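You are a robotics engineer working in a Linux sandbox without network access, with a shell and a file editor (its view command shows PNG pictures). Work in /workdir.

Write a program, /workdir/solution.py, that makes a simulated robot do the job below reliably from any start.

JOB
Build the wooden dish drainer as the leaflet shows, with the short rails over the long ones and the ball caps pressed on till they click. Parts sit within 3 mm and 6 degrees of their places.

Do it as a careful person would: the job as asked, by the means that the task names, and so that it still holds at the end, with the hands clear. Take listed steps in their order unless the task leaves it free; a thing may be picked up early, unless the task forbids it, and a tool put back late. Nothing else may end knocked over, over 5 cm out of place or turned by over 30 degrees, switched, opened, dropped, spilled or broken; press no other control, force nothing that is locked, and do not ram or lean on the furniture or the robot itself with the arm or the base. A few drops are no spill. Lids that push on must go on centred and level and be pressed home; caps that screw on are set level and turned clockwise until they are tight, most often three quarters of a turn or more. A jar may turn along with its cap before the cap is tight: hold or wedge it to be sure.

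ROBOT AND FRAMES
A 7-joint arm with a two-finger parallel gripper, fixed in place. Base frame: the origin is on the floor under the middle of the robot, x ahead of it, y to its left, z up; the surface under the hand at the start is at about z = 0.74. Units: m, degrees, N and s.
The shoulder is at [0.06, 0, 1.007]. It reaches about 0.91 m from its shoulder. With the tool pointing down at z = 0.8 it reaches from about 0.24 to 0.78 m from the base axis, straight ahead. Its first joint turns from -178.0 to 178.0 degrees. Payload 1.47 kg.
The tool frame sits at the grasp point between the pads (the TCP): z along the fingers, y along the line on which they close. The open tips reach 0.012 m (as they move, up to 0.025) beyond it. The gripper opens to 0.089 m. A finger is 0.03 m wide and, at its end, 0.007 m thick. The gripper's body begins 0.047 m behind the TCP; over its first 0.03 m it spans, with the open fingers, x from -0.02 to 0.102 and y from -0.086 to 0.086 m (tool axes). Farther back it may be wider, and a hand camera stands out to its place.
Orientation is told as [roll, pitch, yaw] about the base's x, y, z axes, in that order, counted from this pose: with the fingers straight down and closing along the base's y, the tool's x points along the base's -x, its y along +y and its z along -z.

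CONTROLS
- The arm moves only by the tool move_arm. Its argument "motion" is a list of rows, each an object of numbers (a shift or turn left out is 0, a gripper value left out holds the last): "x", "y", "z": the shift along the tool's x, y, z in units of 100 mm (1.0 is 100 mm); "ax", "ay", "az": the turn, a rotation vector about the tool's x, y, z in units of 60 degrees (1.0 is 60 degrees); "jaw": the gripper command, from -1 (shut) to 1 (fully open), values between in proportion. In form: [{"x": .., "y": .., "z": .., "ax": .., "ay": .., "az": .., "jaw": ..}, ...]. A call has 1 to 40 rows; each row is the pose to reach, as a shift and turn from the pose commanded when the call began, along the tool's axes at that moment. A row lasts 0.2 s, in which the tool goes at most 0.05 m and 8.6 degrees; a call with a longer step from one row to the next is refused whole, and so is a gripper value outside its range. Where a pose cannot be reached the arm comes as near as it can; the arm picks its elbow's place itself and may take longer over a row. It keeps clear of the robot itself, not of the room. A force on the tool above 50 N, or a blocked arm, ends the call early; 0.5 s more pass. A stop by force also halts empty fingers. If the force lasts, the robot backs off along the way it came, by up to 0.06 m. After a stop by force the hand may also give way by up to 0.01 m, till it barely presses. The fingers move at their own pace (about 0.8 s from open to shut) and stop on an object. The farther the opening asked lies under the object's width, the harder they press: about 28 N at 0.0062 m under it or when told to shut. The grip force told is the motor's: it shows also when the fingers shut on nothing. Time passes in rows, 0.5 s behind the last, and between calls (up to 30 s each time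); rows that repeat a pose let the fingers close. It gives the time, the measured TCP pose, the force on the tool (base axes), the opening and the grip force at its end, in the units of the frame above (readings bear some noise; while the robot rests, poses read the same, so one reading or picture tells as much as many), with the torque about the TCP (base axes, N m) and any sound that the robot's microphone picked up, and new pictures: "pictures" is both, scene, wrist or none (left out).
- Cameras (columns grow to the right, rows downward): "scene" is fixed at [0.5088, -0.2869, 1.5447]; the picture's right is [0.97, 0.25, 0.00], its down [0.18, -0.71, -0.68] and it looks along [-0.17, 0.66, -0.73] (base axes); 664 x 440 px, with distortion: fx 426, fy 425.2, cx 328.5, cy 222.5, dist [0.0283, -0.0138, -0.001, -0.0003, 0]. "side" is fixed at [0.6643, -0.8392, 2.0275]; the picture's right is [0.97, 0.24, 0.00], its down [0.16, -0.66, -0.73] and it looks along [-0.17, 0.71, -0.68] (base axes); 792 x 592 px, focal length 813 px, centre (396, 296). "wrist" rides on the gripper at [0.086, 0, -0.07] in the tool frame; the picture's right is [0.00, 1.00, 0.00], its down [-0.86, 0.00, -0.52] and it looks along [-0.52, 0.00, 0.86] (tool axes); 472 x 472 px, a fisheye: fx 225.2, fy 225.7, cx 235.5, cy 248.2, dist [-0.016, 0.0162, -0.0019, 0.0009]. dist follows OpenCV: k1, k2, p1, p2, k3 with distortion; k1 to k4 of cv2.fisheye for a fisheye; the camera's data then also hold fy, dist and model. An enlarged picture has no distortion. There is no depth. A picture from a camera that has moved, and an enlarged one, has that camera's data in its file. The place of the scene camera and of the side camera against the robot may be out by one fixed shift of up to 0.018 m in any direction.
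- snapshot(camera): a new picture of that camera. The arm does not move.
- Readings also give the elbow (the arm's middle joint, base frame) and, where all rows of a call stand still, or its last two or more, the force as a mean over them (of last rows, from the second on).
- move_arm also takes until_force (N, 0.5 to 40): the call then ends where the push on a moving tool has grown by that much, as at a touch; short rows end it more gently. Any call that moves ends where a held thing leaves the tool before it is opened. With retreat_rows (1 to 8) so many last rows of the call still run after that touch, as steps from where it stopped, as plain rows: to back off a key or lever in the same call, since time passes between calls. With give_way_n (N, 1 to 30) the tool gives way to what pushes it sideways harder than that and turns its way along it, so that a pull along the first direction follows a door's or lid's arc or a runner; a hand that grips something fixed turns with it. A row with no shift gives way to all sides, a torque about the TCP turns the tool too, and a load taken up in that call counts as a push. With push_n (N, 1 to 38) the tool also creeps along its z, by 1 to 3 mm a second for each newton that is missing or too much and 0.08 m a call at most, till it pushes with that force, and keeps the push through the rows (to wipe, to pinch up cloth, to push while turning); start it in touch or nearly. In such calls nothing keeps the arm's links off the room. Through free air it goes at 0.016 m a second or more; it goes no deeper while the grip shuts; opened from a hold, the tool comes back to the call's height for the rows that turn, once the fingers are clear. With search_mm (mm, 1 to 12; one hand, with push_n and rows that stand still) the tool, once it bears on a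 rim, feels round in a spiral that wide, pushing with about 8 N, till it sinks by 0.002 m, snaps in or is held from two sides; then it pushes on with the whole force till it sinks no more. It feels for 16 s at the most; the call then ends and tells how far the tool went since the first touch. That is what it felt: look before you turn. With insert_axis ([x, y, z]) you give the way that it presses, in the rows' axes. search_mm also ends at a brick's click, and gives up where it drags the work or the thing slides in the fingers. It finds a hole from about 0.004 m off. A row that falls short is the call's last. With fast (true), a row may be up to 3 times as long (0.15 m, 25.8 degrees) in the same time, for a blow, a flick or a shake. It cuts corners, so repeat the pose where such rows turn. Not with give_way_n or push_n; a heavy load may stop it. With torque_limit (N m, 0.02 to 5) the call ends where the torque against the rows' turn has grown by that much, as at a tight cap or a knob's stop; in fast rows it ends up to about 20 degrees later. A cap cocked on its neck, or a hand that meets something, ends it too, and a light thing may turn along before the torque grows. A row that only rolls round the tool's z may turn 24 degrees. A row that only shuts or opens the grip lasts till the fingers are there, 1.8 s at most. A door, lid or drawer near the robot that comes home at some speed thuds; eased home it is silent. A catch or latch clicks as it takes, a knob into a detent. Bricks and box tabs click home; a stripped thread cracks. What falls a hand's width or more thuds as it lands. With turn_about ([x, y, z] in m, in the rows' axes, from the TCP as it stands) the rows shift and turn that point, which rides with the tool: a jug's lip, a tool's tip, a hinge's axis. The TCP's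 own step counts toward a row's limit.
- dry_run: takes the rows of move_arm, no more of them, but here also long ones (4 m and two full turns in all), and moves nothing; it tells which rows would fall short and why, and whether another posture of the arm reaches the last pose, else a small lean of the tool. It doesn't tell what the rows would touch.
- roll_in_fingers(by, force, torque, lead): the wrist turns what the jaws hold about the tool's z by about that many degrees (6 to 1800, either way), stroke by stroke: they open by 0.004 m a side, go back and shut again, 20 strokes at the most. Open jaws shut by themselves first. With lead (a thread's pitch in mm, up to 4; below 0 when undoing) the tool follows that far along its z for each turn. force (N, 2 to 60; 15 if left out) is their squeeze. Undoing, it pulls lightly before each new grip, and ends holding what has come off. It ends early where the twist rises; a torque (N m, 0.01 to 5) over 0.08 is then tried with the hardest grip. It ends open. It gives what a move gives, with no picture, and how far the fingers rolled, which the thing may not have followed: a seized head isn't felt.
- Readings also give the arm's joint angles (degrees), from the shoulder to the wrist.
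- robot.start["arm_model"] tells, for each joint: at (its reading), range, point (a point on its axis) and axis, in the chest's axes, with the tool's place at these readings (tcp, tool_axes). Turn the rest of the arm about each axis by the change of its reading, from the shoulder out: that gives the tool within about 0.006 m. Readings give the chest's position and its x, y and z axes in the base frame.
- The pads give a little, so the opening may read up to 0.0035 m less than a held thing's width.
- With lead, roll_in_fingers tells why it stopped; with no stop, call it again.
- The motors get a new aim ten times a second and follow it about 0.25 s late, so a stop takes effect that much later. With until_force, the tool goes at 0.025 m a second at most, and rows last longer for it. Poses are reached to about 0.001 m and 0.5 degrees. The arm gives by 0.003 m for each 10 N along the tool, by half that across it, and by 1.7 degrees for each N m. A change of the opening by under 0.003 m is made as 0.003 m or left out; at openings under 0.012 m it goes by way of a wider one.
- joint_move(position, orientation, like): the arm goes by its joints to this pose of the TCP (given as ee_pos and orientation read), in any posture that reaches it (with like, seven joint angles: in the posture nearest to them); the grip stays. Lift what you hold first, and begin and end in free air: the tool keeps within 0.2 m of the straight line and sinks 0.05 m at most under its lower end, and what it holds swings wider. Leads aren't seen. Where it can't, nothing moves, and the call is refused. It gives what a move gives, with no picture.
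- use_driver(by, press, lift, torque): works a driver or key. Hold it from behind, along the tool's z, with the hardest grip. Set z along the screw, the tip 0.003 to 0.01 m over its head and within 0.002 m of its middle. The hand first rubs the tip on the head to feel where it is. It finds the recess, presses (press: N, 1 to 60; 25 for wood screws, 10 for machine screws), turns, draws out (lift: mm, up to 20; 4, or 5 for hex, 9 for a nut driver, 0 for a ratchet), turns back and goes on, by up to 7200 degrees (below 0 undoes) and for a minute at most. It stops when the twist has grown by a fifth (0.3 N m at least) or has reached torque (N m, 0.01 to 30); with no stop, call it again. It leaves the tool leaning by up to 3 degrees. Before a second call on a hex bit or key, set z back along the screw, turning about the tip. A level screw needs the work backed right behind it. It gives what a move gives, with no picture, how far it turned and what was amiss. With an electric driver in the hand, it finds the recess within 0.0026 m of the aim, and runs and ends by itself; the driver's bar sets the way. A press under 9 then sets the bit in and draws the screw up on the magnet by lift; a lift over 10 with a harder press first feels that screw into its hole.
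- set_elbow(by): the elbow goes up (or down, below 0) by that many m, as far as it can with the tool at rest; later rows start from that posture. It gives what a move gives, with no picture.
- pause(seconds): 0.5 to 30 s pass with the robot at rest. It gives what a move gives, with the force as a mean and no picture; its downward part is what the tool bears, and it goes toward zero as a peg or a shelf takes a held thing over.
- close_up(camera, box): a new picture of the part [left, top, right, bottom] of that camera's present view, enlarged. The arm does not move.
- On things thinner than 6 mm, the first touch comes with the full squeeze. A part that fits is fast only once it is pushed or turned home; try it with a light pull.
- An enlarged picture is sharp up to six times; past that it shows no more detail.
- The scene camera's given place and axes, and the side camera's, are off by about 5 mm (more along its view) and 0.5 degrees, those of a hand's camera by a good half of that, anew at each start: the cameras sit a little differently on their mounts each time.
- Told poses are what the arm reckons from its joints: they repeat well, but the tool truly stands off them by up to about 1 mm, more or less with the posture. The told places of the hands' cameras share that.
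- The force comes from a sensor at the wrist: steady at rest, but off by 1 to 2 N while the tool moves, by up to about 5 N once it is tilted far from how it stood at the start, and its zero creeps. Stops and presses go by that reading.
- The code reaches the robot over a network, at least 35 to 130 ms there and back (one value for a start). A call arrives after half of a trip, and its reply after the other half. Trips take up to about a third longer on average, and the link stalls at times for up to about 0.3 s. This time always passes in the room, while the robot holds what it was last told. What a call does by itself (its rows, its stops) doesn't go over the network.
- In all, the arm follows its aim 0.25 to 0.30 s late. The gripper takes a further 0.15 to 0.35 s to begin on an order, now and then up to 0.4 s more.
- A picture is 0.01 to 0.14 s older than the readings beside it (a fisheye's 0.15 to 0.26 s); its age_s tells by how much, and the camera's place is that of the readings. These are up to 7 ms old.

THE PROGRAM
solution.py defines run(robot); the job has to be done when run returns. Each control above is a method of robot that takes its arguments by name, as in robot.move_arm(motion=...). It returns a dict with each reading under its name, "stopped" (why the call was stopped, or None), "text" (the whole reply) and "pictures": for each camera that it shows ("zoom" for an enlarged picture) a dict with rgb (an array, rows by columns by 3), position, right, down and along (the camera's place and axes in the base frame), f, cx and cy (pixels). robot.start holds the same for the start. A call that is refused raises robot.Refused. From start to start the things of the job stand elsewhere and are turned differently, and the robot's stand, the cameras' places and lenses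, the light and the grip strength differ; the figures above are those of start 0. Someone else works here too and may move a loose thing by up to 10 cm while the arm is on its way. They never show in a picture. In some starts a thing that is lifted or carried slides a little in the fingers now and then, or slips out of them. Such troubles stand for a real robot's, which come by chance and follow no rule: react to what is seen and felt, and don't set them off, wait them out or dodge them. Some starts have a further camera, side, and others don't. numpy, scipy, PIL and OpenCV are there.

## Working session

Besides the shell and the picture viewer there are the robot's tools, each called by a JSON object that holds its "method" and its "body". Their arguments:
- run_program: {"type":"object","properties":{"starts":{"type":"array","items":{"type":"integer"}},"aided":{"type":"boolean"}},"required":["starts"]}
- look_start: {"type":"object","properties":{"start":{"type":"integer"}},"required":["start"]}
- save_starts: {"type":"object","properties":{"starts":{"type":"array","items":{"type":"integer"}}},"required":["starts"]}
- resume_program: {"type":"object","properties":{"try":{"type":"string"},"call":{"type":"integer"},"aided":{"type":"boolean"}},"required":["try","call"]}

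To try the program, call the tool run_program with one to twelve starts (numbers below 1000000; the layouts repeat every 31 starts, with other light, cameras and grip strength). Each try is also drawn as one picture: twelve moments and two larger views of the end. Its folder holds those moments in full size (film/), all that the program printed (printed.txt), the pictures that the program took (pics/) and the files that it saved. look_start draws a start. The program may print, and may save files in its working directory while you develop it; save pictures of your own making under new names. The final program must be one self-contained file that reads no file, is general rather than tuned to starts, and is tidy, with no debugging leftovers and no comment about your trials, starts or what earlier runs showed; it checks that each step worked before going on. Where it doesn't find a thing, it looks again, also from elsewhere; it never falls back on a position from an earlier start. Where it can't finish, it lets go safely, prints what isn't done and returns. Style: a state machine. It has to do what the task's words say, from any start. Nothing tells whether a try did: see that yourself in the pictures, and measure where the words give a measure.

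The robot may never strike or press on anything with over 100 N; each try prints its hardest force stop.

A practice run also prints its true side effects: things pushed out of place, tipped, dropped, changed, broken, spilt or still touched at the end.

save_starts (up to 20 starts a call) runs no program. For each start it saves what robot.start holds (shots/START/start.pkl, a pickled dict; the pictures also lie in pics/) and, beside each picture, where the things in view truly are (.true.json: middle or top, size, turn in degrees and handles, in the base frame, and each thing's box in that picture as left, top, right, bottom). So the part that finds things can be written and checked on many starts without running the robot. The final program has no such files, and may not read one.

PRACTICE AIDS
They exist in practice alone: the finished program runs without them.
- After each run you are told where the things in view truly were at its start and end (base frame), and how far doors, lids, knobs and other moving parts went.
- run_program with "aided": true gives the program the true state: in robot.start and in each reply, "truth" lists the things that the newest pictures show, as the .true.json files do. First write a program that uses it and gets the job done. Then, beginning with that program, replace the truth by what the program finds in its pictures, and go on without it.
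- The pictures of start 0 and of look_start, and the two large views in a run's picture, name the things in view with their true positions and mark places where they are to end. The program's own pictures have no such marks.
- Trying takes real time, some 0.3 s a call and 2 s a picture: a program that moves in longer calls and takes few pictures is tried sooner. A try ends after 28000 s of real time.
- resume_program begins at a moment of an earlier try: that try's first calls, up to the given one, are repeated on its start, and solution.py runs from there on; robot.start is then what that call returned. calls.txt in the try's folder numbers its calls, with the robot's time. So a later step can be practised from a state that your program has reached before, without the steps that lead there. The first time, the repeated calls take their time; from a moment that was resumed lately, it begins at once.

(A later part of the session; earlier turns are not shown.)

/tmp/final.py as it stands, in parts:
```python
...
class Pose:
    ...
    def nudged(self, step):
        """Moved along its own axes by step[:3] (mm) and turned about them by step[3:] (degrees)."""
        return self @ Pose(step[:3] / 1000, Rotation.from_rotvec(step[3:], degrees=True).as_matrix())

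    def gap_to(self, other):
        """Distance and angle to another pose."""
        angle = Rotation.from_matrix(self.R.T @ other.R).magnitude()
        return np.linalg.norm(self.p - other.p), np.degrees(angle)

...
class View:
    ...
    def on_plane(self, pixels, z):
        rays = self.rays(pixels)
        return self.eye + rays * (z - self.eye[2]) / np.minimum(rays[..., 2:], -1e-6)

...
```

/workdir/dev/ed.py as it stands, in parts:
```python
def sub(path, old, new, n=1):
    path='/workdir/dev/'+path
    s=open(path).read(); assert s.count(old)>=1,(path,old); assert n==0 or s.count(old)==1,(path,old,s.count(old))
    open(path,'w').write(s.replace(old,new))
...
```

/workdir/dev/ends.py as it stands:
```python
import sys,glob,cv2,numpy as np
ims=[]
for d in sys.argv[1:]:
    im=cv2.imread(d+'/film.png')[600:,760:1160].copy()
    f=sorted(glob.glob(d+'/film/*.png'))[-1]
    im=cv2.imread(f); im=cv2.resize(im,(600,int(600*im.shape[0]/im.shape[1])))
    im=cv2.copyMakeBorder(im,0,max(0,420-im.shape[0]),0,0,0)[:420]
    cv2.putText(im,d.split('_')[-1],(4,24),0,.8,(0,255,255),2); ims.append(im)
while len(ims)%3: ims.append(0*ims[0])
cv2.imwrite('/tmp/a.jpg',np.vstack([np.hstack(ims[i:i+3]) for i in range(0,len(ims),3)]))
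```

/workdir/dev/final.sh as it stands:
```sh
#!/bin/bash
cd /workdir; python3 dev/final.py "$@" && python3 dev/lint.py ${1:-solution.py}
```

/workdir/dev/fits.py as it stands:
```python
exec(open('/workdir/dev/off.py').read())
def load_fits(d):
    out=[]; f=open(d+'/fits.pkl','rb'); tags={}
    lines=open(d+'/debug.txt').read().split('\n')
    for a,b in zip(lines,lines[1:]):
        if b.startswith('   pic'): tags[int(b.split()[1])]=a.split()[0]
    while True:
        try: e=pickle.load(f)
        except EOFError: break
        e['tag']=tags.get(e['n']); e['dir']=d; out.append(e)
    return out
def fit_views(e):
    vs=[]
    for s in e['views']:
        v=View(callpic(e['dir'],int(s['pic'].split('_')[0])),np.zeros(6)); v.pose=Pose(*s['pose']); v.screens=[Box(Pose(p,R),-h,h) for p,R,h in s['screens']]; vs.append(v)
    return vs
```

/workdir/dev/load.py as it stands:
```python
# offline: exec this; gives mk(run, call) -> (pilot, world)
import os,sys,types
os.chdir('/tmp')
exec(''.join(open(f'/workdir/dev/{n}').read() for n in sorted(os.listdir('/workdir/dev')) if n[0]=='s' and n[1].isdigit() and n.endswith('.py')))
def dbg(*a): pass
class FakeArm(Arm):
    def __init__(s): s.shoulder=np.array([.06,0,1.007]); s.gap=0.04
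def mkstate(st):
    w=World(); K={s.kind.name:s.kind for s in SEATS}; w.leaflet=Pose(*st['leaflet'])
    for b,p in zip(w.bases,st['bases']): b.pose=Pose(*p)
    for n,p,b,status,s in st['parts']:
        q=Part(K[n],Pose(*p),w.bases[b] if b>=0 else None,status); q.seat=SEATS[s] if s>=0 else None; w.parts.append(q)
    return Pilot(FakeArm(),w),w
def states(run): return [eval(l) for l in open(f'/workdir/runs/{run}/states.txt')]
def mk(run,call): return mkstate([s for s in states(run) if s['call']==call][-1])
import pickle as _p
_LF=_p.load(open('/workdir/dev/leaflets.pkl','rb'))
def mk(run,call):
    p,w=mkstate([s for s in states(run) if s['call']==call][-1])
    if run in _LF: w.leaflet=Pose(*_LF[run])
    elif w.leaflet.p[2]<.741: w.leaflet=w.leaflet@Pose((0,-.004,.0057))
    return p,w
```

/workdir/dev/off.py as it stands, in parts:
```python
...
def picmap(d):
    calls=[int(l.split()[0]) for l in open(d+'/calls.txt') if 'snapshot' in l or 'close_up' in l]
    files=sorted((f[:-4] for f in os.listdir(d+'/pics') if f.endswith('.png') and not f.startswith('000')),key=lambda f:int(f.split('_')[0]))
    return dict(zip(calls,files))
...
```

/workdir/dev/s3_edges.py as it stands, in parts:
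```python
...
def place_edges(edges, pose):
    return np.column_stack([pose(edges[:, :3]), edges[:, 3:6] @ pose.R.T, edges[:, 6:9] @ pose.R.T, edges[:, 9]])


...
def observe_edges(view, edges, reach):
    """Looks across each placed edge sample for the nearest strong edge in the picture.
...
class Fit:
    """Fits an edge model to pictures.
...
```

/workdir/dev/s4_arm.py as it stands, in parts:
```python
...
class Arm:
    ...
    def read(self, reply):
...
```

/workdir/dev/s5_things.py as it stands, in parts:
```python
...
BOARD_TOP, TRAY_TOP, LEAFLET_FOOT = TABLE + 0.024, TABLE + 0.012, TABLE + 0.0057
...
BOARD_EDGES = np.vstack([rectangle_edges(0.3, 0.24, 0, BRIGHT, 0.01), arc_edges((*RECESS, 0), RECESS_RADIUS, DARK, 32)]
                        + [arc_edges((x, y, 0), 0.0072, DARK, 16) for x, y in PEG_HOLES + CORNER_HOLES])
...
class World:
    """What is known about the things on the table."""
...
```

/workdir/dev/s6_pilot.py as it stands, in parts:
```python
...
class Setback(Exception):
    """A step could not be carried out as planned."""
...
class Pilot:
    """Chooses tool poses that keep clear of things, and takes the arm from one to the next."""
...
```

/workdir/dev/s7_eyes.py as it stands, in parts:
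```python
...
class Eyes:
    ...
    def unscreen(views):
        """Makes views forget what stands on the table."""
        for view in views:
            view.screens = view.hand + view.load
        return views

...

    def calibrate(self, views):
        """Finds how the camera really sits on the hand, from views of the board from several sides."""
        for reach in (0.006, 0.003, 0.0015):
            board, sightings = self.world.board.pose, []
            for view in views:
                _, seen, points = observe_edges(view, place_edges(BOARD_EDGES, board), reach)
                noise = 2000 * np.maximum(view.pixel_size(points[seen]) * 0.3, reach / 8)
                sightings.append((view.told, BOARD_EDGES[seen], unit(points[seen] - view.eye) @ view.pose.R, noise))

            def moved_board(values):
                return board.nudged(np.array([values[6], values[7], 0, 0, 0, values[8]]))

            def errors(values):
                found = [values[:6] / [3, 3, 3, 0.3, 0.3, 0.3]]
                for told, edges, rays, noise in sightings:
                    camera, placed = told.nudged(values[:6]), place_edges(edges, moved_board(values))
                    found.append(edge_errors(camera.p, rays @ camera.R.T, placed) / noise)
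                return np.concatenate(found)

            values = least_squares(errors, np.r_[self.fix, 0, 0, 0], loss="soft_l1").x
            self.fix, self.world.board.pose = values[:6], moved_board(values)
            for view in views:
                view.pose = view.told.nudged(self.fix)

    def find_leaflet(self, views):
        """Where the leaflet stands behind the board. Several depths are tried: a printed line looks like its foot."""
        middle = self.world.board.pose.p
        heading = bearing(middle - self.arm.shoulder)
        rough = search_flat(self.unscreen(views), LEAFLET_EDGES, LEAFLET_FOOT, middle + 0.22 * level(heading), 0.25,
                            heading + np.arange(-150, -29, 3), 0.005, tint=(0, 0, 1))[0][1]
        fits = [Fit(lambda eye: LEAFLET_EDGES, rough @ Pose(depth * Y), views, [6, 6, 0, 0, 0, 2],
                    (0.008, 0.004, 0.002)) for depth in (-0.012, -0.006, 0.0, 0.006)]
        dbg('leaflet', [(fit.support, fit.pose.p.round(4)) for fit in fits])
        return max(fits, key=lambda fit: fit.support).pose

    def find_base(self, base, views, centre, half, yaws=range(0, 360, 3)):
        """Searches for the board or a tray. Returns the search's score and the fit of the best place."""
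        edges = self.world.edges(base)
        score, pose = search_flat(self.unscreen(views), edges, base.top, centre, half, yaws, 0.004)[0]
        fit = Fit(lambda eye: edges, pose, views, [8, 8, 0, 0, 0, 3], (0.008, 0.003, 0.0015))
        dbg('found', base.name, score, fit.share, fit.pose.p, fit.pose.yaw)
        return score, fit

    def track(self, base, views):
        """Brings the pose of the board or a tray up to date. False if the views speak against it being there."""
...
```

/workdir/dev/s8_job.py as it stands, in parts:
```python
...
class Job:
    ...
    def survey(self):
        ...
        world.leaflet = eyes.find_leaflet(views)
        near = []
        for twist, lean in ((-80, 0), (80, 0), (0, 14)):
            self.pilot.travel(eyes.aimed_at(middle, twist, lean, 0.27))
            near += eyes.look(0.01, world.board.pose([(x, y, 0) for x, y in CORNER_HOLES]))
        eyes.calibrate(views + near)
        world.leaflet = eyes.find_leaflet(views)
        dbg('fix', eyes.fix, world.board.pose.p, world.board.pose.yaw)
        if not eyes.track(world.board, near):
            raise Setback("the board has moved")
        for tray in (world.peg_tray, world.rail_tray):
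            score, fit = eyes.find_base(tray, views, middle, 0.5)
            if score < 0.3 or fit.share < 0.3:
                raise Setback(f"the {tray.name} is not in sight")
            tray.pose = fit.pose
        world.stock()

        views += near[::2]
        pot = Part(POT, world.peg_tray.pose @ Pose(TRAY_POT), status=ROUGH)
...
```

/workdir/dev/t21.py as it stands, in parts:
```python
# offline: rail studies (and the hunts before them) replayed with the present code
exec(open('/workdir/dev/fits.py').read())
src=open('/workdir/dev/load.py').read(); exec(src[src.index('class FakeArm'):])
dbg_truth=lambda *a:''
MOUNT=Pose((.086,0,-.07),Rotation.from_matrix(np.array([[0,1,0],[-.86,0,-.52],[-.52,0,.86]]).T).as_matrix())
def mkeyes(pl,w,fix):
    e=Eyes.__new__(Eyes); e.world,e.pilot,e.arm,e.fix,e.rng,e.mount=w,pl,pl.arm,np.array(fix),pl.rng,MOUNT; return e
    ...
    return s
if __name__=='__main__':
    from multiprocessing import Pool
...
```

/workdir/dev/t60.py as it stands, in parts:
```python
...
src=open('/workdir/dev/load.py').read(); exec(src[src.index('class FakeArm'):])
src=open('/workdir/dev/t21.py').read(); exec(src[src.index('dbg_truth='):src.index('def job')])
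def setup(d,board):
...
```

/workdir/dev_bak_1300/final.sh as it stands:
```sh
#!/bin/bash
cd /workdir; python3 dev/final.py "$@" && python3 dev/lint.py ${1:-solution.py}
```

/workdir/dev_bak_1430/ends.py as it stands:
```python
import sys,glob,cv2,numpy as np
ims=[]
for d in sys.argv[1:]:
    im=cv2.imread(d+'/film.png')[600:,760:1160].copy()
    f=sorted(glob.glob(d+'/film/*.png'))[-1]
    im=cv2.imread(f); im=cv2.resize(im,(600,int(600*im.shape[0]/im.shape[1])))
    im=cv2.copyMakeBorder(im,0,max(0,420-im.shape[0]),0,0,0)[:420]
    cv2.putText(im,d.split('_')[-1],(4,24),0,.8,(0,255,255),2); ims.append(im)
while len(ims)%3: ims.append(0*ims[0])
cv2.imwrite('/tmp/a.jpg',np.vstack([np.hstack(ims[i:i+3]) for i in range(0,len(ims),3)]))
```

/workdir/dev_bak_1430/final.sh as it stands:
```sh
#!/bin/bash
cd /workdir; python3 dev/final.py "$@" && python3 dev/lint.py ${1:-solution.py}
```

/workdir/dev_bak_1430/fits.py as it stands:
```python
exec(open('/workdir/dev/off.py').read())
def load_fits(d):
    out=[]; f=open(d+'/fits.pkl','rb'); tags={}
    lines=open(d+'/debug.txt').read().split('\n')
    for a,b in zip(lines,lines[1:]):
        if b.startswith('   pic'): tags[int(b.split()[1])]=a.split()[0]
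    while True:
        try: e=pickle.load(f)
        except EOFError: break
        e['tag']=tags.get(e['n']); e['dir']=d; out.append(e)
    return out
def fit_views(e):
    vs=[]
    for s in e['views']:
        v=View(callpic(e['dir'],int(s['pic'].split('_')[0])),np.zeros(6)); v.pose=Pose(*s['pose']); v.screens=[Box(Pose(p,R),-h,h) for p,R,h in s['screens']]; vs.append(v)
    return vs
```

View /tmp/a.jpg

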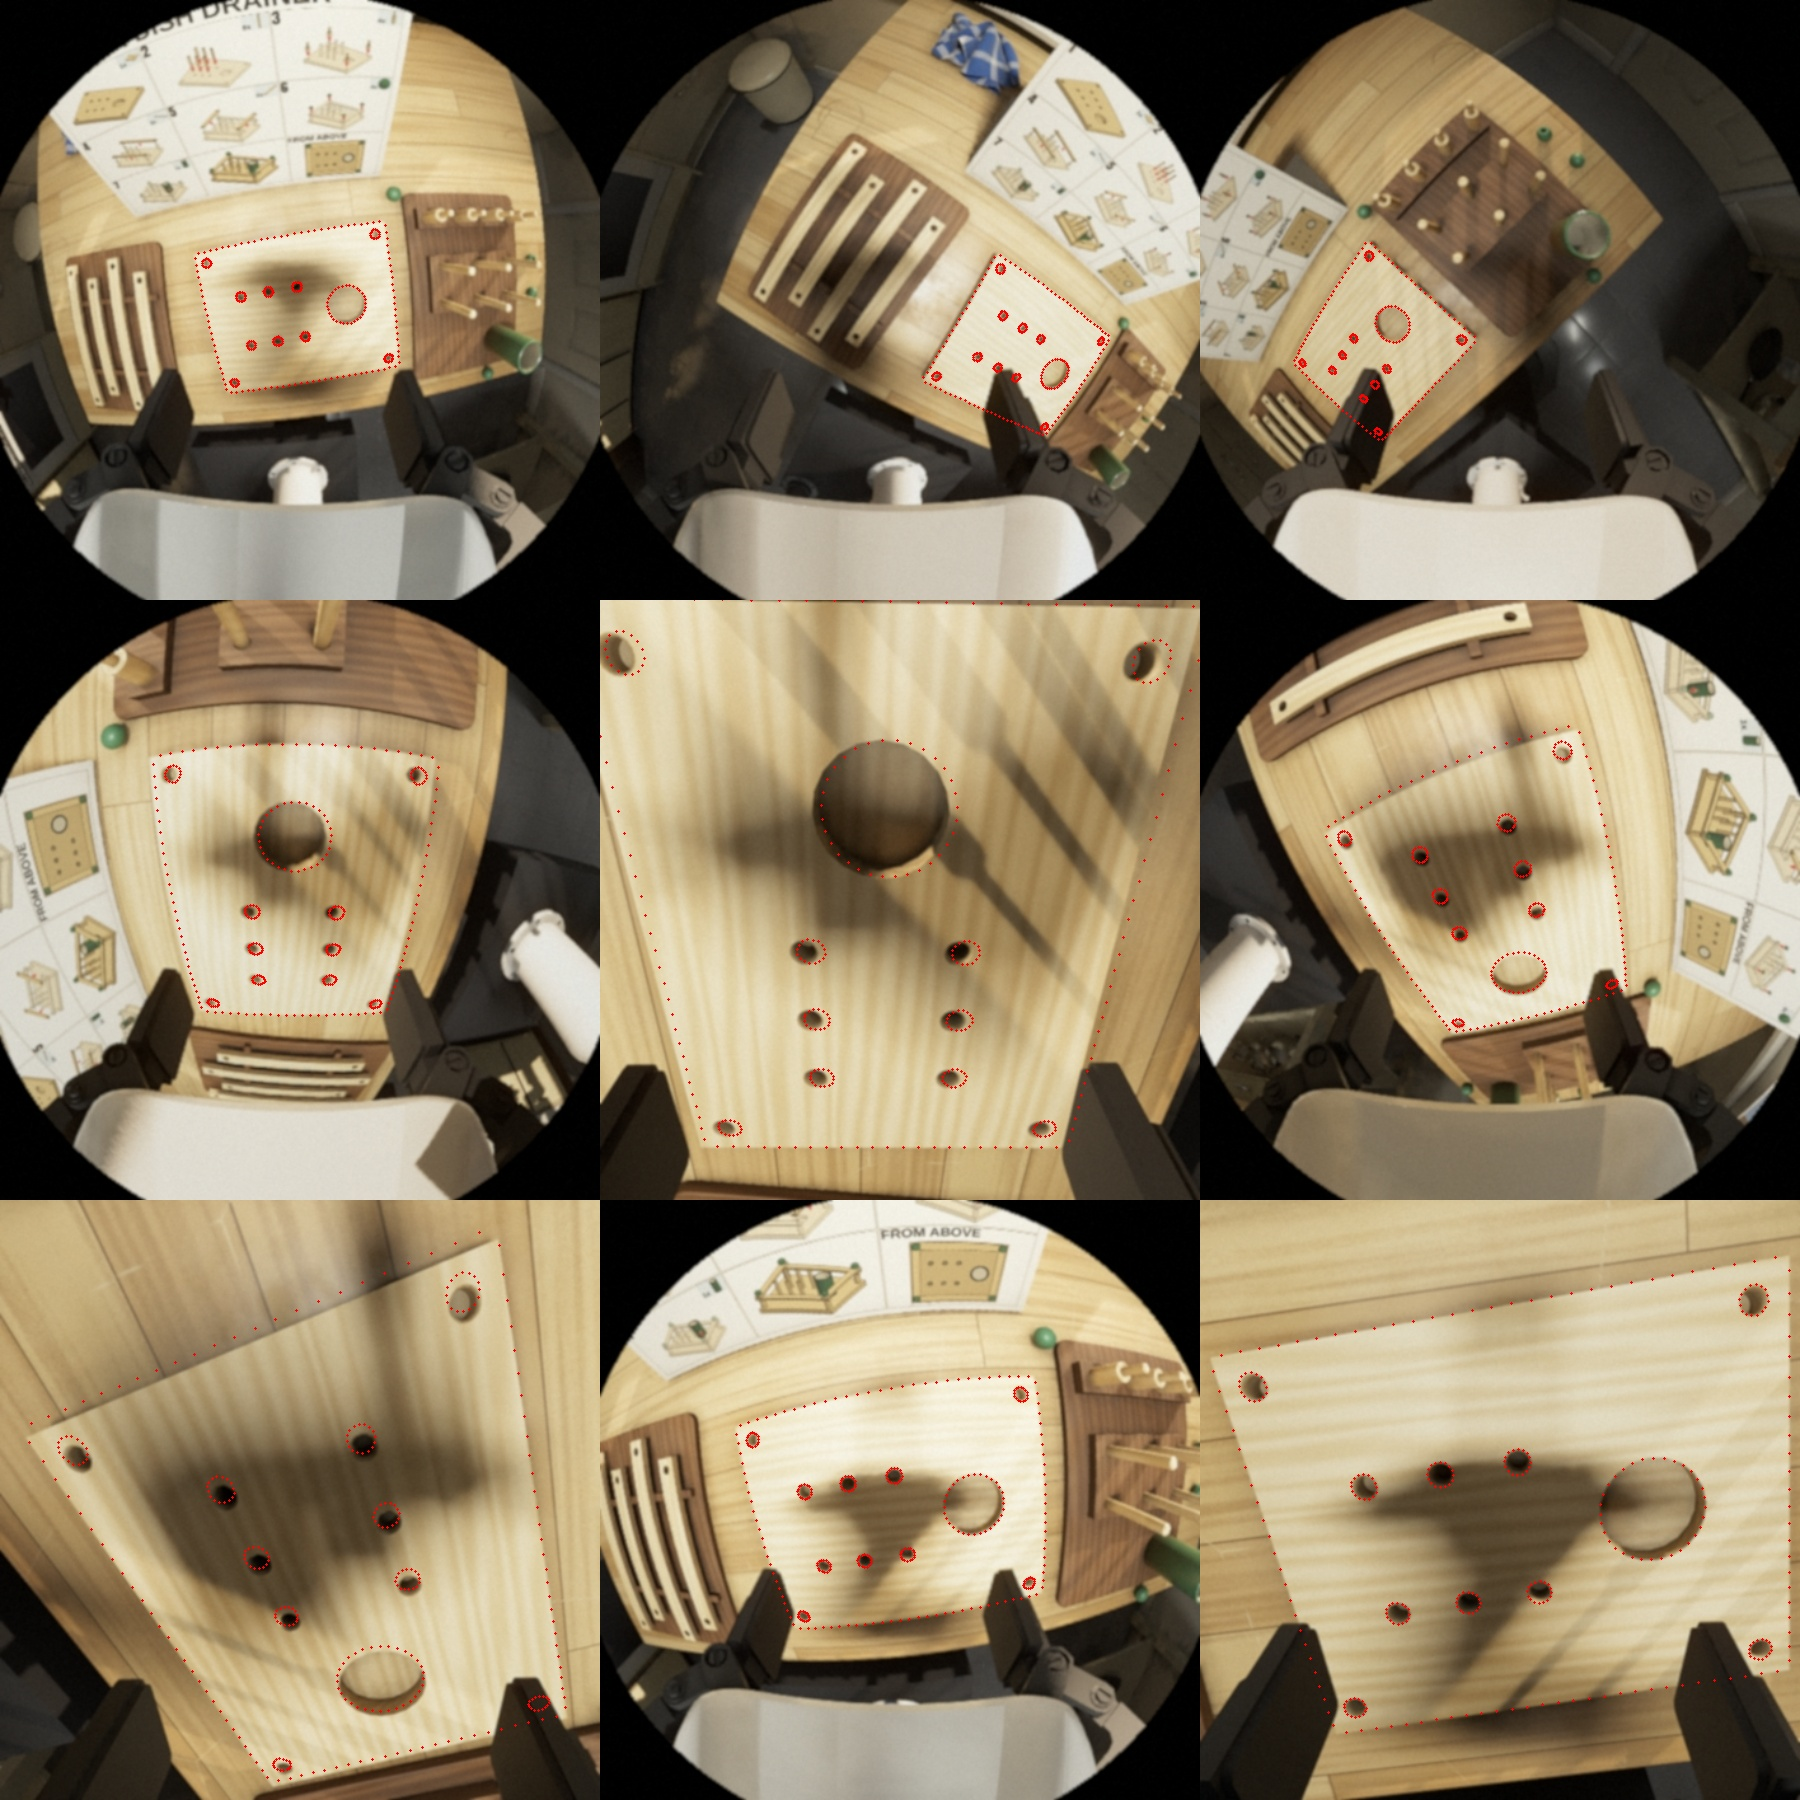

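```bash
cd /workdir && sed -n '/^def search_flat/,/^def observe_edges/p' dev/s3_edges.py && python3 - <<'E'
import glob,collections
c=collections.Counter(); ex={}
for d in sorted(glob.glob('/workdir/runs/*_start*')):
    try: L=[l.split()[3] for l in open(d+'/calls.txt')][:24]
    except Exception as e: continue
    k=''.join(x[0] for x in L if x[0] in 'sc' and x!='set_elbow')[:10]; c[k]+=1; ex.setdefault(k,[]).append(d.split('/')[-1])
for k,n in c.items(): print(k,n,ex[k][0],ex[k][-1])
E
```

```text
def search_flat(views, edges, z, centre, half, yaws, step=0.0025, count=1, tint=(0, 0.5, 0.5)):
    """The best placements (score, pose) of a model of level edges within `half` of `centre`."""
    size = int(np.linalg.norm(edges[:, :2], axis=1).max() / step) + 2
    scores = 0
    for height in np.unique(edges[:, 2]):
        grid = ground_grid(centre, half + size * step, z + height, step)
        slope, layer = slope_map(views, grid, np.array(tint, np.float32)), []
        for yaw in yaws:
            turned = place_edges(edges[edges[:, 2] == height], Pose(R=turn(Z, yaw)))
            cells = np.round(turned[:, :2] / step).astype(int) + size
            pattern = np.zeros((2 * size + 1, 2 * size + 1, 2), np.float32)
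            np.add.at(pattern, (cells[:, 1], cells[:, 0]), -turned[:, 9:] * turned[:, 6:8] / len(edges))
            layer.append(cv2.matchTemplate(slope, pattern, cv2.TM_CCORR))
        scores = scores + np.array(layer)
    best, which = np.max(scores, 0), np.argmax(scores, 0)
    found = []
    for _ in range(count):
        row, col = np.unravel_index(np.argmax(best), best.shape)
        x, y, _ = grid[row + size, col + size]
        found.append((float(best[row, col]), Pose.flat(x, y, z, yaws[which[row, col]])))
        cv2.circle(best, (int(col), int(row)), int(0.02 / step), -1.0, -1)
    return found


def observe_edges(view, edges, reach):
cccccccccc 1 002_start0 002_start0
cccc 1 003_start10 003_start10
scscscscsc 1 004_start1 004_start1
sccccccscc 1 005_start1 005_start1
 14 006_start31 036_start0
ccccccccc 6 008_start0 008_start6
cccccccc 4 008_start1 008_start9
sssscscscs 16 009_start1 012_start9
ssssscscsc 132 013_start0 058_start247
```

```bash
cd /workdir && cp -r dev dev_bak_1630 && cat dev/ed.py && python3 - <<'E'
exec(open('/workdir/dev/ed.py').read())
sub('s7_eyes.py','''        """Finds how the camera really sits on the hand, from views of the board from several sides."""
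        for reach in (0.006, 0.003, 0.0015):
            board, sightings = self.world.board.pose, []
            for view in views:
                _, seen, points = observe_edges(view, place_edges(BOARD_EDGES, board), reach)
''','''        """Finds how the camera really sits on the hand, from views of the board from several sides.

        The board is first looked up in each view alone, as the views do not agree yet. False if they never come to.
        """
        board = self.world.board.pose
        places = [self.find_base(self.world.board, [view], board.p, 0.024, board.yaw + np.arange(-3, 4))[1].pose
                  for view in views]
        for reach in (0.003, 0.003, 0.0015):
            sightings = []
            for view, place in zip(views, places):
                _, seen, points = observe_edges(view, place_edges(BOARD_EDGES, place), reach)
''')
sub('s7_eyes.py','''            self.fix, self.world.board.pose = values[:6], moved_board(values)
            for view in views:
                view.pose = view.told.nudged(self.fix)
''','''            self.fix, board = values[:6], moved_board(values)
            places = [board] * len(views)
            for view in views:
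                view.pose = view.told.nudged(self.fix)
        self.world.board.pose = board
        fits = [Fit(lambda eye: BOARD_EDGES, board, [view], [3, 3, 0, 0, 0, 1], (0.003, 0.0015)) for view in views]
        self.fits = fits
        return all(fit.share > 0.25 and np.hypot(*fit.change[:2]) < 1.5 for fit in fits)
''')
E
cat > dev/t61.py <<'E'
# offline: old and new calibration on all recorded surveys
exec(open('/workdir/dev/fits.py').read())
src=open('/workdir/dev/load.py').read(); exec(src[src.index('class FakeArm'):])
src=open('/workdir/dev/t21.py').read(); exec(src[src.index('dbg_truth='):src.index('def job')])
src=open('/workdir/dev_bak_1630/s7_eyes.py').read(); import textwrap,time
exec(textwrap.dedent(src[src.index('    def calibrate'):src.index('    def find_leaflet')]).replace('def calibrate','def old_calibrate'))
def job(d):
    try:
        calls=sorted(picmap(d))[:10]
        v0=view(d,calls[0],np.zeros(6))
    except Exception as ex: return None
    w=World(); pl=Pilot(FakeArm(),w); e=mkeyes(pl,w,np.zeros(6))
    c=v0.on_plane(np.array([[236.,200.]]),BOARD_TOP)[0]
    s,fit=e.find_base(w.board,[v0],c,.2)
    if s<.4: return None
    w.board.pose=fit.pose; vs=e.unscreen([view(d,c,np.zeros(6)) for c in calls[1:]])
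    old_calibrate(e,vs); f0,b0=e.fix,w.board.pose
    e.fix=np.zeros(6); w.board.pose=fit.pose; vs=[view(d,c,np.zeros(6)) for c in calls[1:]]
    t=time.process_time(); ok=e.calibrate(vs); t=time.process_time()-t
    return d.split('/')[-1],ok,e.fix.round(2),np.abs(e.fix-f0)[:3].max().round(2),round(b0.gap_to(w.board.pose)[0]*1000,2),round(min(f.share for f in e.fits),2),round(max(np.hypot(*f.change[:2]) for f in e.fits),2),round(t,1)
if __name__=='__main__':
    from multiprocessing import Pool
    ds={}
    for d in sorted(glob.glob('/workdir/runs/*_start*')):
        if d.split('/')[-1]>='013' and os.path.exists(d+'/calls.txt') and os.path.isdir(d+'/pics'):
            n=d.split('start')[1]
            if os.path.exists(d+'/pics/004_wrist.png'): ds.setdefault(n,d)
    with Pool(2) as p: R=[r for r in p.imap(job,list(ds.values())) if r]
    pickle.dump(R,open('/tmp/cal.pkl','wb')); print(len(ds),len(R),sum(r[1] for r in R))
    for k,name in ((3,'fix diff'),(4,'board diff'),(5,'min share'),(6,'max dev'),(7,'time')): print(name,np.percentile([r[k] for r in R],[0,5,50,95,100]))
    print('fix sd',np.std([r[2] for r in R],0))
    for r in R:
        if not r[1] or r[3]>.3 or r[5]<.36 or r[6]>1: print(*r)
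E
ls runs/058_start247/pics | head -12 | tr '\n' ' '; time OMP_NUM_THREADS=1 python3 dev/t61.py
```

```text
def sub(path, old, new, n=1):
    path='/workdir/dev/'+path
    s=open(path).read(); assert s.count(old)>=1,(path,old); assert n==0 or s.count(old)==1,(path,old,s.count(old))
    open(path,'w').write(s.replace(old,new))
def between(path,a,b,new):
    path='/workdir/dev/'+path
    s=open(path).read(); i=s.index(a); j=s.index(b,i+1) if b else len(s); open(path,'w').write(s[:i]+new+s[j:])
000_scene.json 000_scene.png 000_side.json 000_side.png 000_wrist.json 000_wrist.png 004_wrist.json 004_wrist.png 006_wrist.json 006_wrist.png 009_wrist.json 009_wrist.png 103 103 98
fix diff [0.   0.   0.   0.01 2.56]
board diff [0.   0.   0.   0.   3.35]
min share [0.38  0.43  0.63  0.759 0.8  ]
max dev [0.56  0.621 0.94  1.487 3.84 ]
time [1.  1.  1.2 1.3 1.4]
fix sd [1.65510697 1.72885777 3.68943599 0.17019365 0.20490939 0.19532755]
013_start1 True [-2.68 -1.46 -2.25 -0.03  0.1   0.12] 0.0 0.0 0.5 1.16 1.2
017_start33 True [ 0.75  1.71 -0.74 -0.19  0.35 -0.04] 0.01 0.0 0.65 1.03 1.1
017_start35 True [-1.81 -0.24  1.51 -0.06  0.6   0.29] 0.0 0.0 0.72 1.37 1.2
018_start63 True [-2.63 -1.59 -5.13 -0.01  0.03  0.24] 0.0 0.0 0.78 1.2 1.3
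018_start65 True [ 0.23  0.89  4.4  -0.2   0.23 -0.27] 0.01 0.0 0.54 1.1 1.3
024_start94 True [ 0.62 -2.26 -1.86 -0.31  0.27  0.05] 0.0 0.0 0.56 1.26 1.3
024_start95 True [0.87 1.11 5.1  0.19 0.03 0.12] 0.0 0.0 0.49 1.08 1.3
024_start97 True [ 2.86  1.85  4.1  -0.13  0.37  0.11] 0.54 0.33 0.74 1.02 1.2
025_start101 False [-0.57 -1.08 -5.54 -0.02  0.22  0.11] 0.0 0.0 0.67 3.84 1.1
025_start102 True [-0.06  2.12 -3.74  0.14  0.01  0.02] 0.0 0.0 0.58 1.3 1.0
025_start99 False [ 1.73 -2.79  4.   -0.41  0.24 -0.33] 0.0 0.0 0.45 2.53 1.2
032_start124 True [-2.14 -0.63  1.84 -0.17  0.08  0.19] 0.0 0.0 0.55 1.14 1.0
032_start125 True [-0.77 -2.67 -0.21 -0.28  0.31 -0.32] 0.0 0.0 0.51 1.22 1.0
032_start127 True [-0.55  2.09  2.5   0.12  0.24  0.13] 0.0 0.0 0.51 1.14 1.1
033_start128 True [ 2.74  2.61 -5.28 -0.13  0.23  0.02] 0.02 0.0 0.54 1.26 1.3
033_start129 True [ 0.5  -0.22 -7.78  0.02  0.02 -0.42] 0.0 0.0 0.43 1.24 1.2
034_start155 True [-0.83 -3.01 -2.31  0.03 -0.28  0.13] 0.0 0.0 0.48 1.15 1.2
034_start157 True [ 1.87  1.65 -3.15  0.    0.74 -0.3 ] 0.17 0.08 0.49 1.49 1.2
034_start160 True [-0.77 -4.41  3.51 -0.5   0.07  0.13] 0.0 0.0 0.47 1.03 1.1
035_start13 True [ 1.58  0.6   5.77  0.06  0.13 -0.43] 0.01 0.0 0.48 1.1 1.2
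035_start19 True [ 1.66 -0.9   5.64 -0.1   0.    0.04] 0.0 0.0 0.74 1.03 1.0
035_start20 True [ 1.06 -0.74 -0.63 -0.04  0.1  -0.24] 0.0 0.0 0.63 1.28 1.0
037_start163 False [-0.22 -0.31 -6.5   0.    0.65  0.05] 0.01 0.0 0.71 1.61 1.2
037_start74 True [ 0.05  0.13 -1.62  0.   -0.27 -0.03] 0.0 0.0 0.78 1.09 1.1
040_start45 True [ 0.1   1.44  4.54 -0.2   0.28  0.18] 0.0 0.0 0.62 1.02 1.1
043_start67 True [ 2.83 -3.97  3.82  0.22  0.05 -0.18] 0.0 0.0 0.66 1.24 1.2
044_start76 False [-0.37  0.71 -2.16 -0.36  0.15 -0.1 ] 0.01 0.0 0.43 1.58 1.3
044_start78 True [-0.67 -1.92 -5.16  0.12  0.15  0.  ] 0.01 0.0 0.63 1.03 1.3
046_start26 False [-2.01 -3.31  2.85 -0.22  0.16 -0.5 ] 0.0 0.0 0.62 2.29 1.2
046_start28 True [ 1.04  0.07  1.36 -0.2  -0.27 -0.12] 0.0 0.0 0.6 1.07 1.1
046_start30 True [-0.95 -2.45  3.76 -0.11  0.17 -0.24] 0.0 0.0 0.78 1.2 1.2
050_start138 True [-0.38 -0.1  -2.89 -0.29  0.11  0.28] 0.0 0.0 0.69 1.16 1.3
056_start217 True [-0.02 -1.66  0.22 -0.22 -0.07  0.15] 0.0 0.0 0.42 1.09 1.2
058_start218 True [ 1.85  1.86 -3.06 -0.35 -0.03 -0.39] 0.01 0.0 0.55 1.46 1.1
058_start247 True [ 5.23 -2.65 -4.37  0.12  0.25  0.12] 2.56 3.35 0.5 1.11 1.3
real	2m2.286s
user	3m54.860s
sys	0m2.735s
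```

```bash
cd /workdir && python3 - <<'E'
exec(open('/workdir/dev/ed.py').read())
sub('s7_eyes.py','''        fits = [Fit(lambda eye: BOARD_EDGES, board, [view], [3, 3, 0, 0, 0, 1], (0.003, 0.0015)) for view in views]
        self.fits = fits
        return all(fit.share > 0.25 and np.hypot(*fit.change[:2]) < 1.5 for fit in fits)
''','''        fits = [Fit(lambda eye: BOARD_EDGES, board, [view], [0.1, 0.1, 0, 0, 0, 0], (0.001,)) for view in views]
        self.fits = fits
        return all(fit.share > 0.28 for fit in fits)
''')
E
sed -i 's/round(max(np.hypot(\*f.change\[:2\]) for f in e.fits),2),round(t,1)/0,round(t,1),[round(float(f.share),2) for f in e.fits]/; s/r\[5\]<.36/r[5]<.42/' dev/t61.py; time OMP_NUM_THREADS=1 python3 dev/t61.py
```

```text
103 103 103
fix diff [0.   0.   0.   0.01 2.56]
board diff [0.   0.   0.   0.   3.35]
min share [0.32  0.391 0.61  0.7   0.76 ]
max dev [0. 0. 0. 0. 0.]
time [0.9 0.9 1.1 1.2 1.3]
fix sd [1.65510697 1.72885777 3.68943599 0.17019365 0.20490939 0.19532755]
024_start97 True [ 2.86  1.85  4.1  -0.13  0.37  0.11] 0.54 0.33 0.68 0 1.1 [0.8, 0.68, 0.84, 0.75, 0.93, 0.84, 0.83, 0.7, 0.8]
025_start101 True [-0.57 -1.08 -5.54 -0.02  0.22  0.11] 0.0 0.0 0.32 0 1.0 [0.32, 0.8, 0.72, 0.72, 0.82, 0.64, 0.8, 0.64, 0.77]
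033_start131 True [ 1.92  2.01 -0.59 -0.2  -0.27  0.18] 0.01 0.0 0.38 0 1.2 [0.67, 0.73, 0.83, 0.5, 0.48, 0.45, 0.51, 0.38, 0.49]
035_start13 True [ 1.58  0.6   5.77  0.06  0.13 -0.43] 0.01 0.0 0.36 0 1.0 [0.66, 0.54, 0.47, 0.55, 0.55, 0.5, 0.56, 0.36, 0.55]
044_start76 True [-0.37  0.71 -2.16 -0.36  0.15 -0.1 ] 0.01 0.0 0.37 0 1.2 [0.64, 0.37, 0.69, 0.48, 0.48, 0.48, 0.45, 0.46, 0.57]
056_start217 True [-0.02 -1.66  0.22 -0.22 -0.07  0.15] 0.0 0.0 0.39 0 1.1 [0.72, 0.73, 0.75, 0.57, 0.59, 0.55, 0.53, 0.39, 0.5]
056_start229 True [ 0.41  2.59 -0.47  0.11  0.52 -0.17] 0.01 0.0 0.4 0 1.2 [0.65, 0.75, 0.85, 0.51, 0.5, 0.47, 0.56, 0.4, 0.48]
058_start238 True [-0.89  2.24  2.39 -0.28  0.15  0.15] 0.01 0.0 0.38 0 1.1 [0.64, 0.81, 0.84, 0.54, 0.52, 0.51, 0.53, 0.38, 0.51]
058_start247 True [ 5.23 -2.65 -4.37  0.12  0.25  0.12] 2.56 3.35 0.5 0 1.1 [0.61, 0.57, 0.72, 0.54, 0.51, 0.5, 0.51, 0.52, 0.54]
real	1m54.890s
user	3m42.721s
sys	0m2.459s
```

```bash
cd /workdir && python3 - <<'E'
exec(open('/workdir/dev/ed.py').read())
sub('s7_eyes.py','''        fits = [Fit(lambda eye: BOARD_EDGES, board, [view], [0.1, 0.1, 0, 0, 0, 0], (0.001,)) for view in views]
        self.fits = fits
        return all(fit.share > 0.28 for fit in fits)
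''','''
    def agreement(self, views):
        """The share of the board's edges that show just where they should, in the worst of some views."""
        return min(Fit(lambda eye: BOARD_EDGES, self.world.board.pose, [view], [0.1, 0.1, 0, 0, 0, 0], (0.001,)).share
                   for view in views)
''')
sub('s7_eyes.py',"as the views do not agree yet. False if they never come to.","as the views do not agree yet.")
sub('s8_job.py','''        if not eyes.track(world.board, near):
            raise Setback("the board has moved")
''','''        if eyes.agreement(near) < 0.25 - 0.02 * self.setbacks or not eyes.track(world.board, near):
            raise Setback("the views of the board do not agree")
''')
E
cat > dev/t62.py <<'E'
# offline: calibration with an extra, made-up error of the camera's mount
src=open('/workdir/dev/t61.py').read(); exec(src[:src.index('def job(d)')])
def job(a):
    d,seed=a; rng=np.random.default_rng(seed); calls=sorted(picmap(d))[:10]; out=[]
    for extra in (np.zeros(6),rng.normal(size=6)*[4,4,6,.4,.4,.4]):
        w=World(); pl=Pilot(FakeArm(),w); e=mkeyes(pl,w,np.zeros(6))
        vs=[view(d,c,np.zeros(6)) for c in calls]
        for v in vs: v.told=v.told.nudged(extra); v.pose=v.told
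        c=vs[0].on_plane(np.array([[236.,200.]]),BOARD_TOP)[0]
        s,fit=e.find_base(w.board,vs[:1],c,.2); w.board.pose=fit.pose
        e.calibrate(vs[1:]); out.append((s,e.fix,w.board.pose,vs[-1].pose,e.agreement(vs[4:])))
    return d.split('/')[-1],round(out[1][0],2),out[1][1].round(1),round(out[0][2].gap_to(out[1][2])[0]*1000,2),round(out[0][3].gap_to(out[1][3])[0]*1000,2),round(out[0][4],2),round(out[1][4],2)
if __name__=='__main__':
    from multiprocessing import Pool
    ds=[d for d in sorted(glob.glob('/workdir/runs/0[3-5]*_start*')) if os.path.exists(d+'/pics/004_wrist.png')][::2]
    with Pool(2) as p: R=list(p.imap(job,[(d,i) for i,d in enumerate(ds)]))
    print(len(R))
    for k in (1,3,4,5,6): print(k,np.percentile([r[k] for r in R],[0,5,50,95,100]))
    for r in R:
        if r[3]>.3 or r[4]>.5: print(*r)
E
time OMP_NUM_THREADS=1 python3 dev/t62.py
```

```text
38
1 [0.42   0.44   0.62   0.6815 0.7   ]
3 [0.     0.     0.     0.3095 2.58  ]
4 [0.000e+00 0.000e+00 1.000e-02 6.915e-01 1.154e+01]
5 [0.38   0.4285 0.6    0.7015 0.73  ]
6 [0.09   0.3885 0.58   0.703  0.73  ]
033_start129 0.44 [  3.2   1.5 -17.3  -0.1   0.7  -0.4] 0.59 1.21 0.44 0.38
046_start27 0.55 [ 5.3 18.  -4.6  0.4  0.1  1.1] 2.58 11.54 0.65 0.09
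056_start232 0.47 [ -0.8   5.9 -13.9  -0.1   0.    0.2] 0.26 0.6 0.53 0.52
real	1m7.984s
user	2m11.365s
sys	0m1.069s
```

```bash
cd /workdir && dev/final.sh && cp solution.py final_v4.py && python3 dev/ends.py runs/058_start*
```

```text
2409 lines
```

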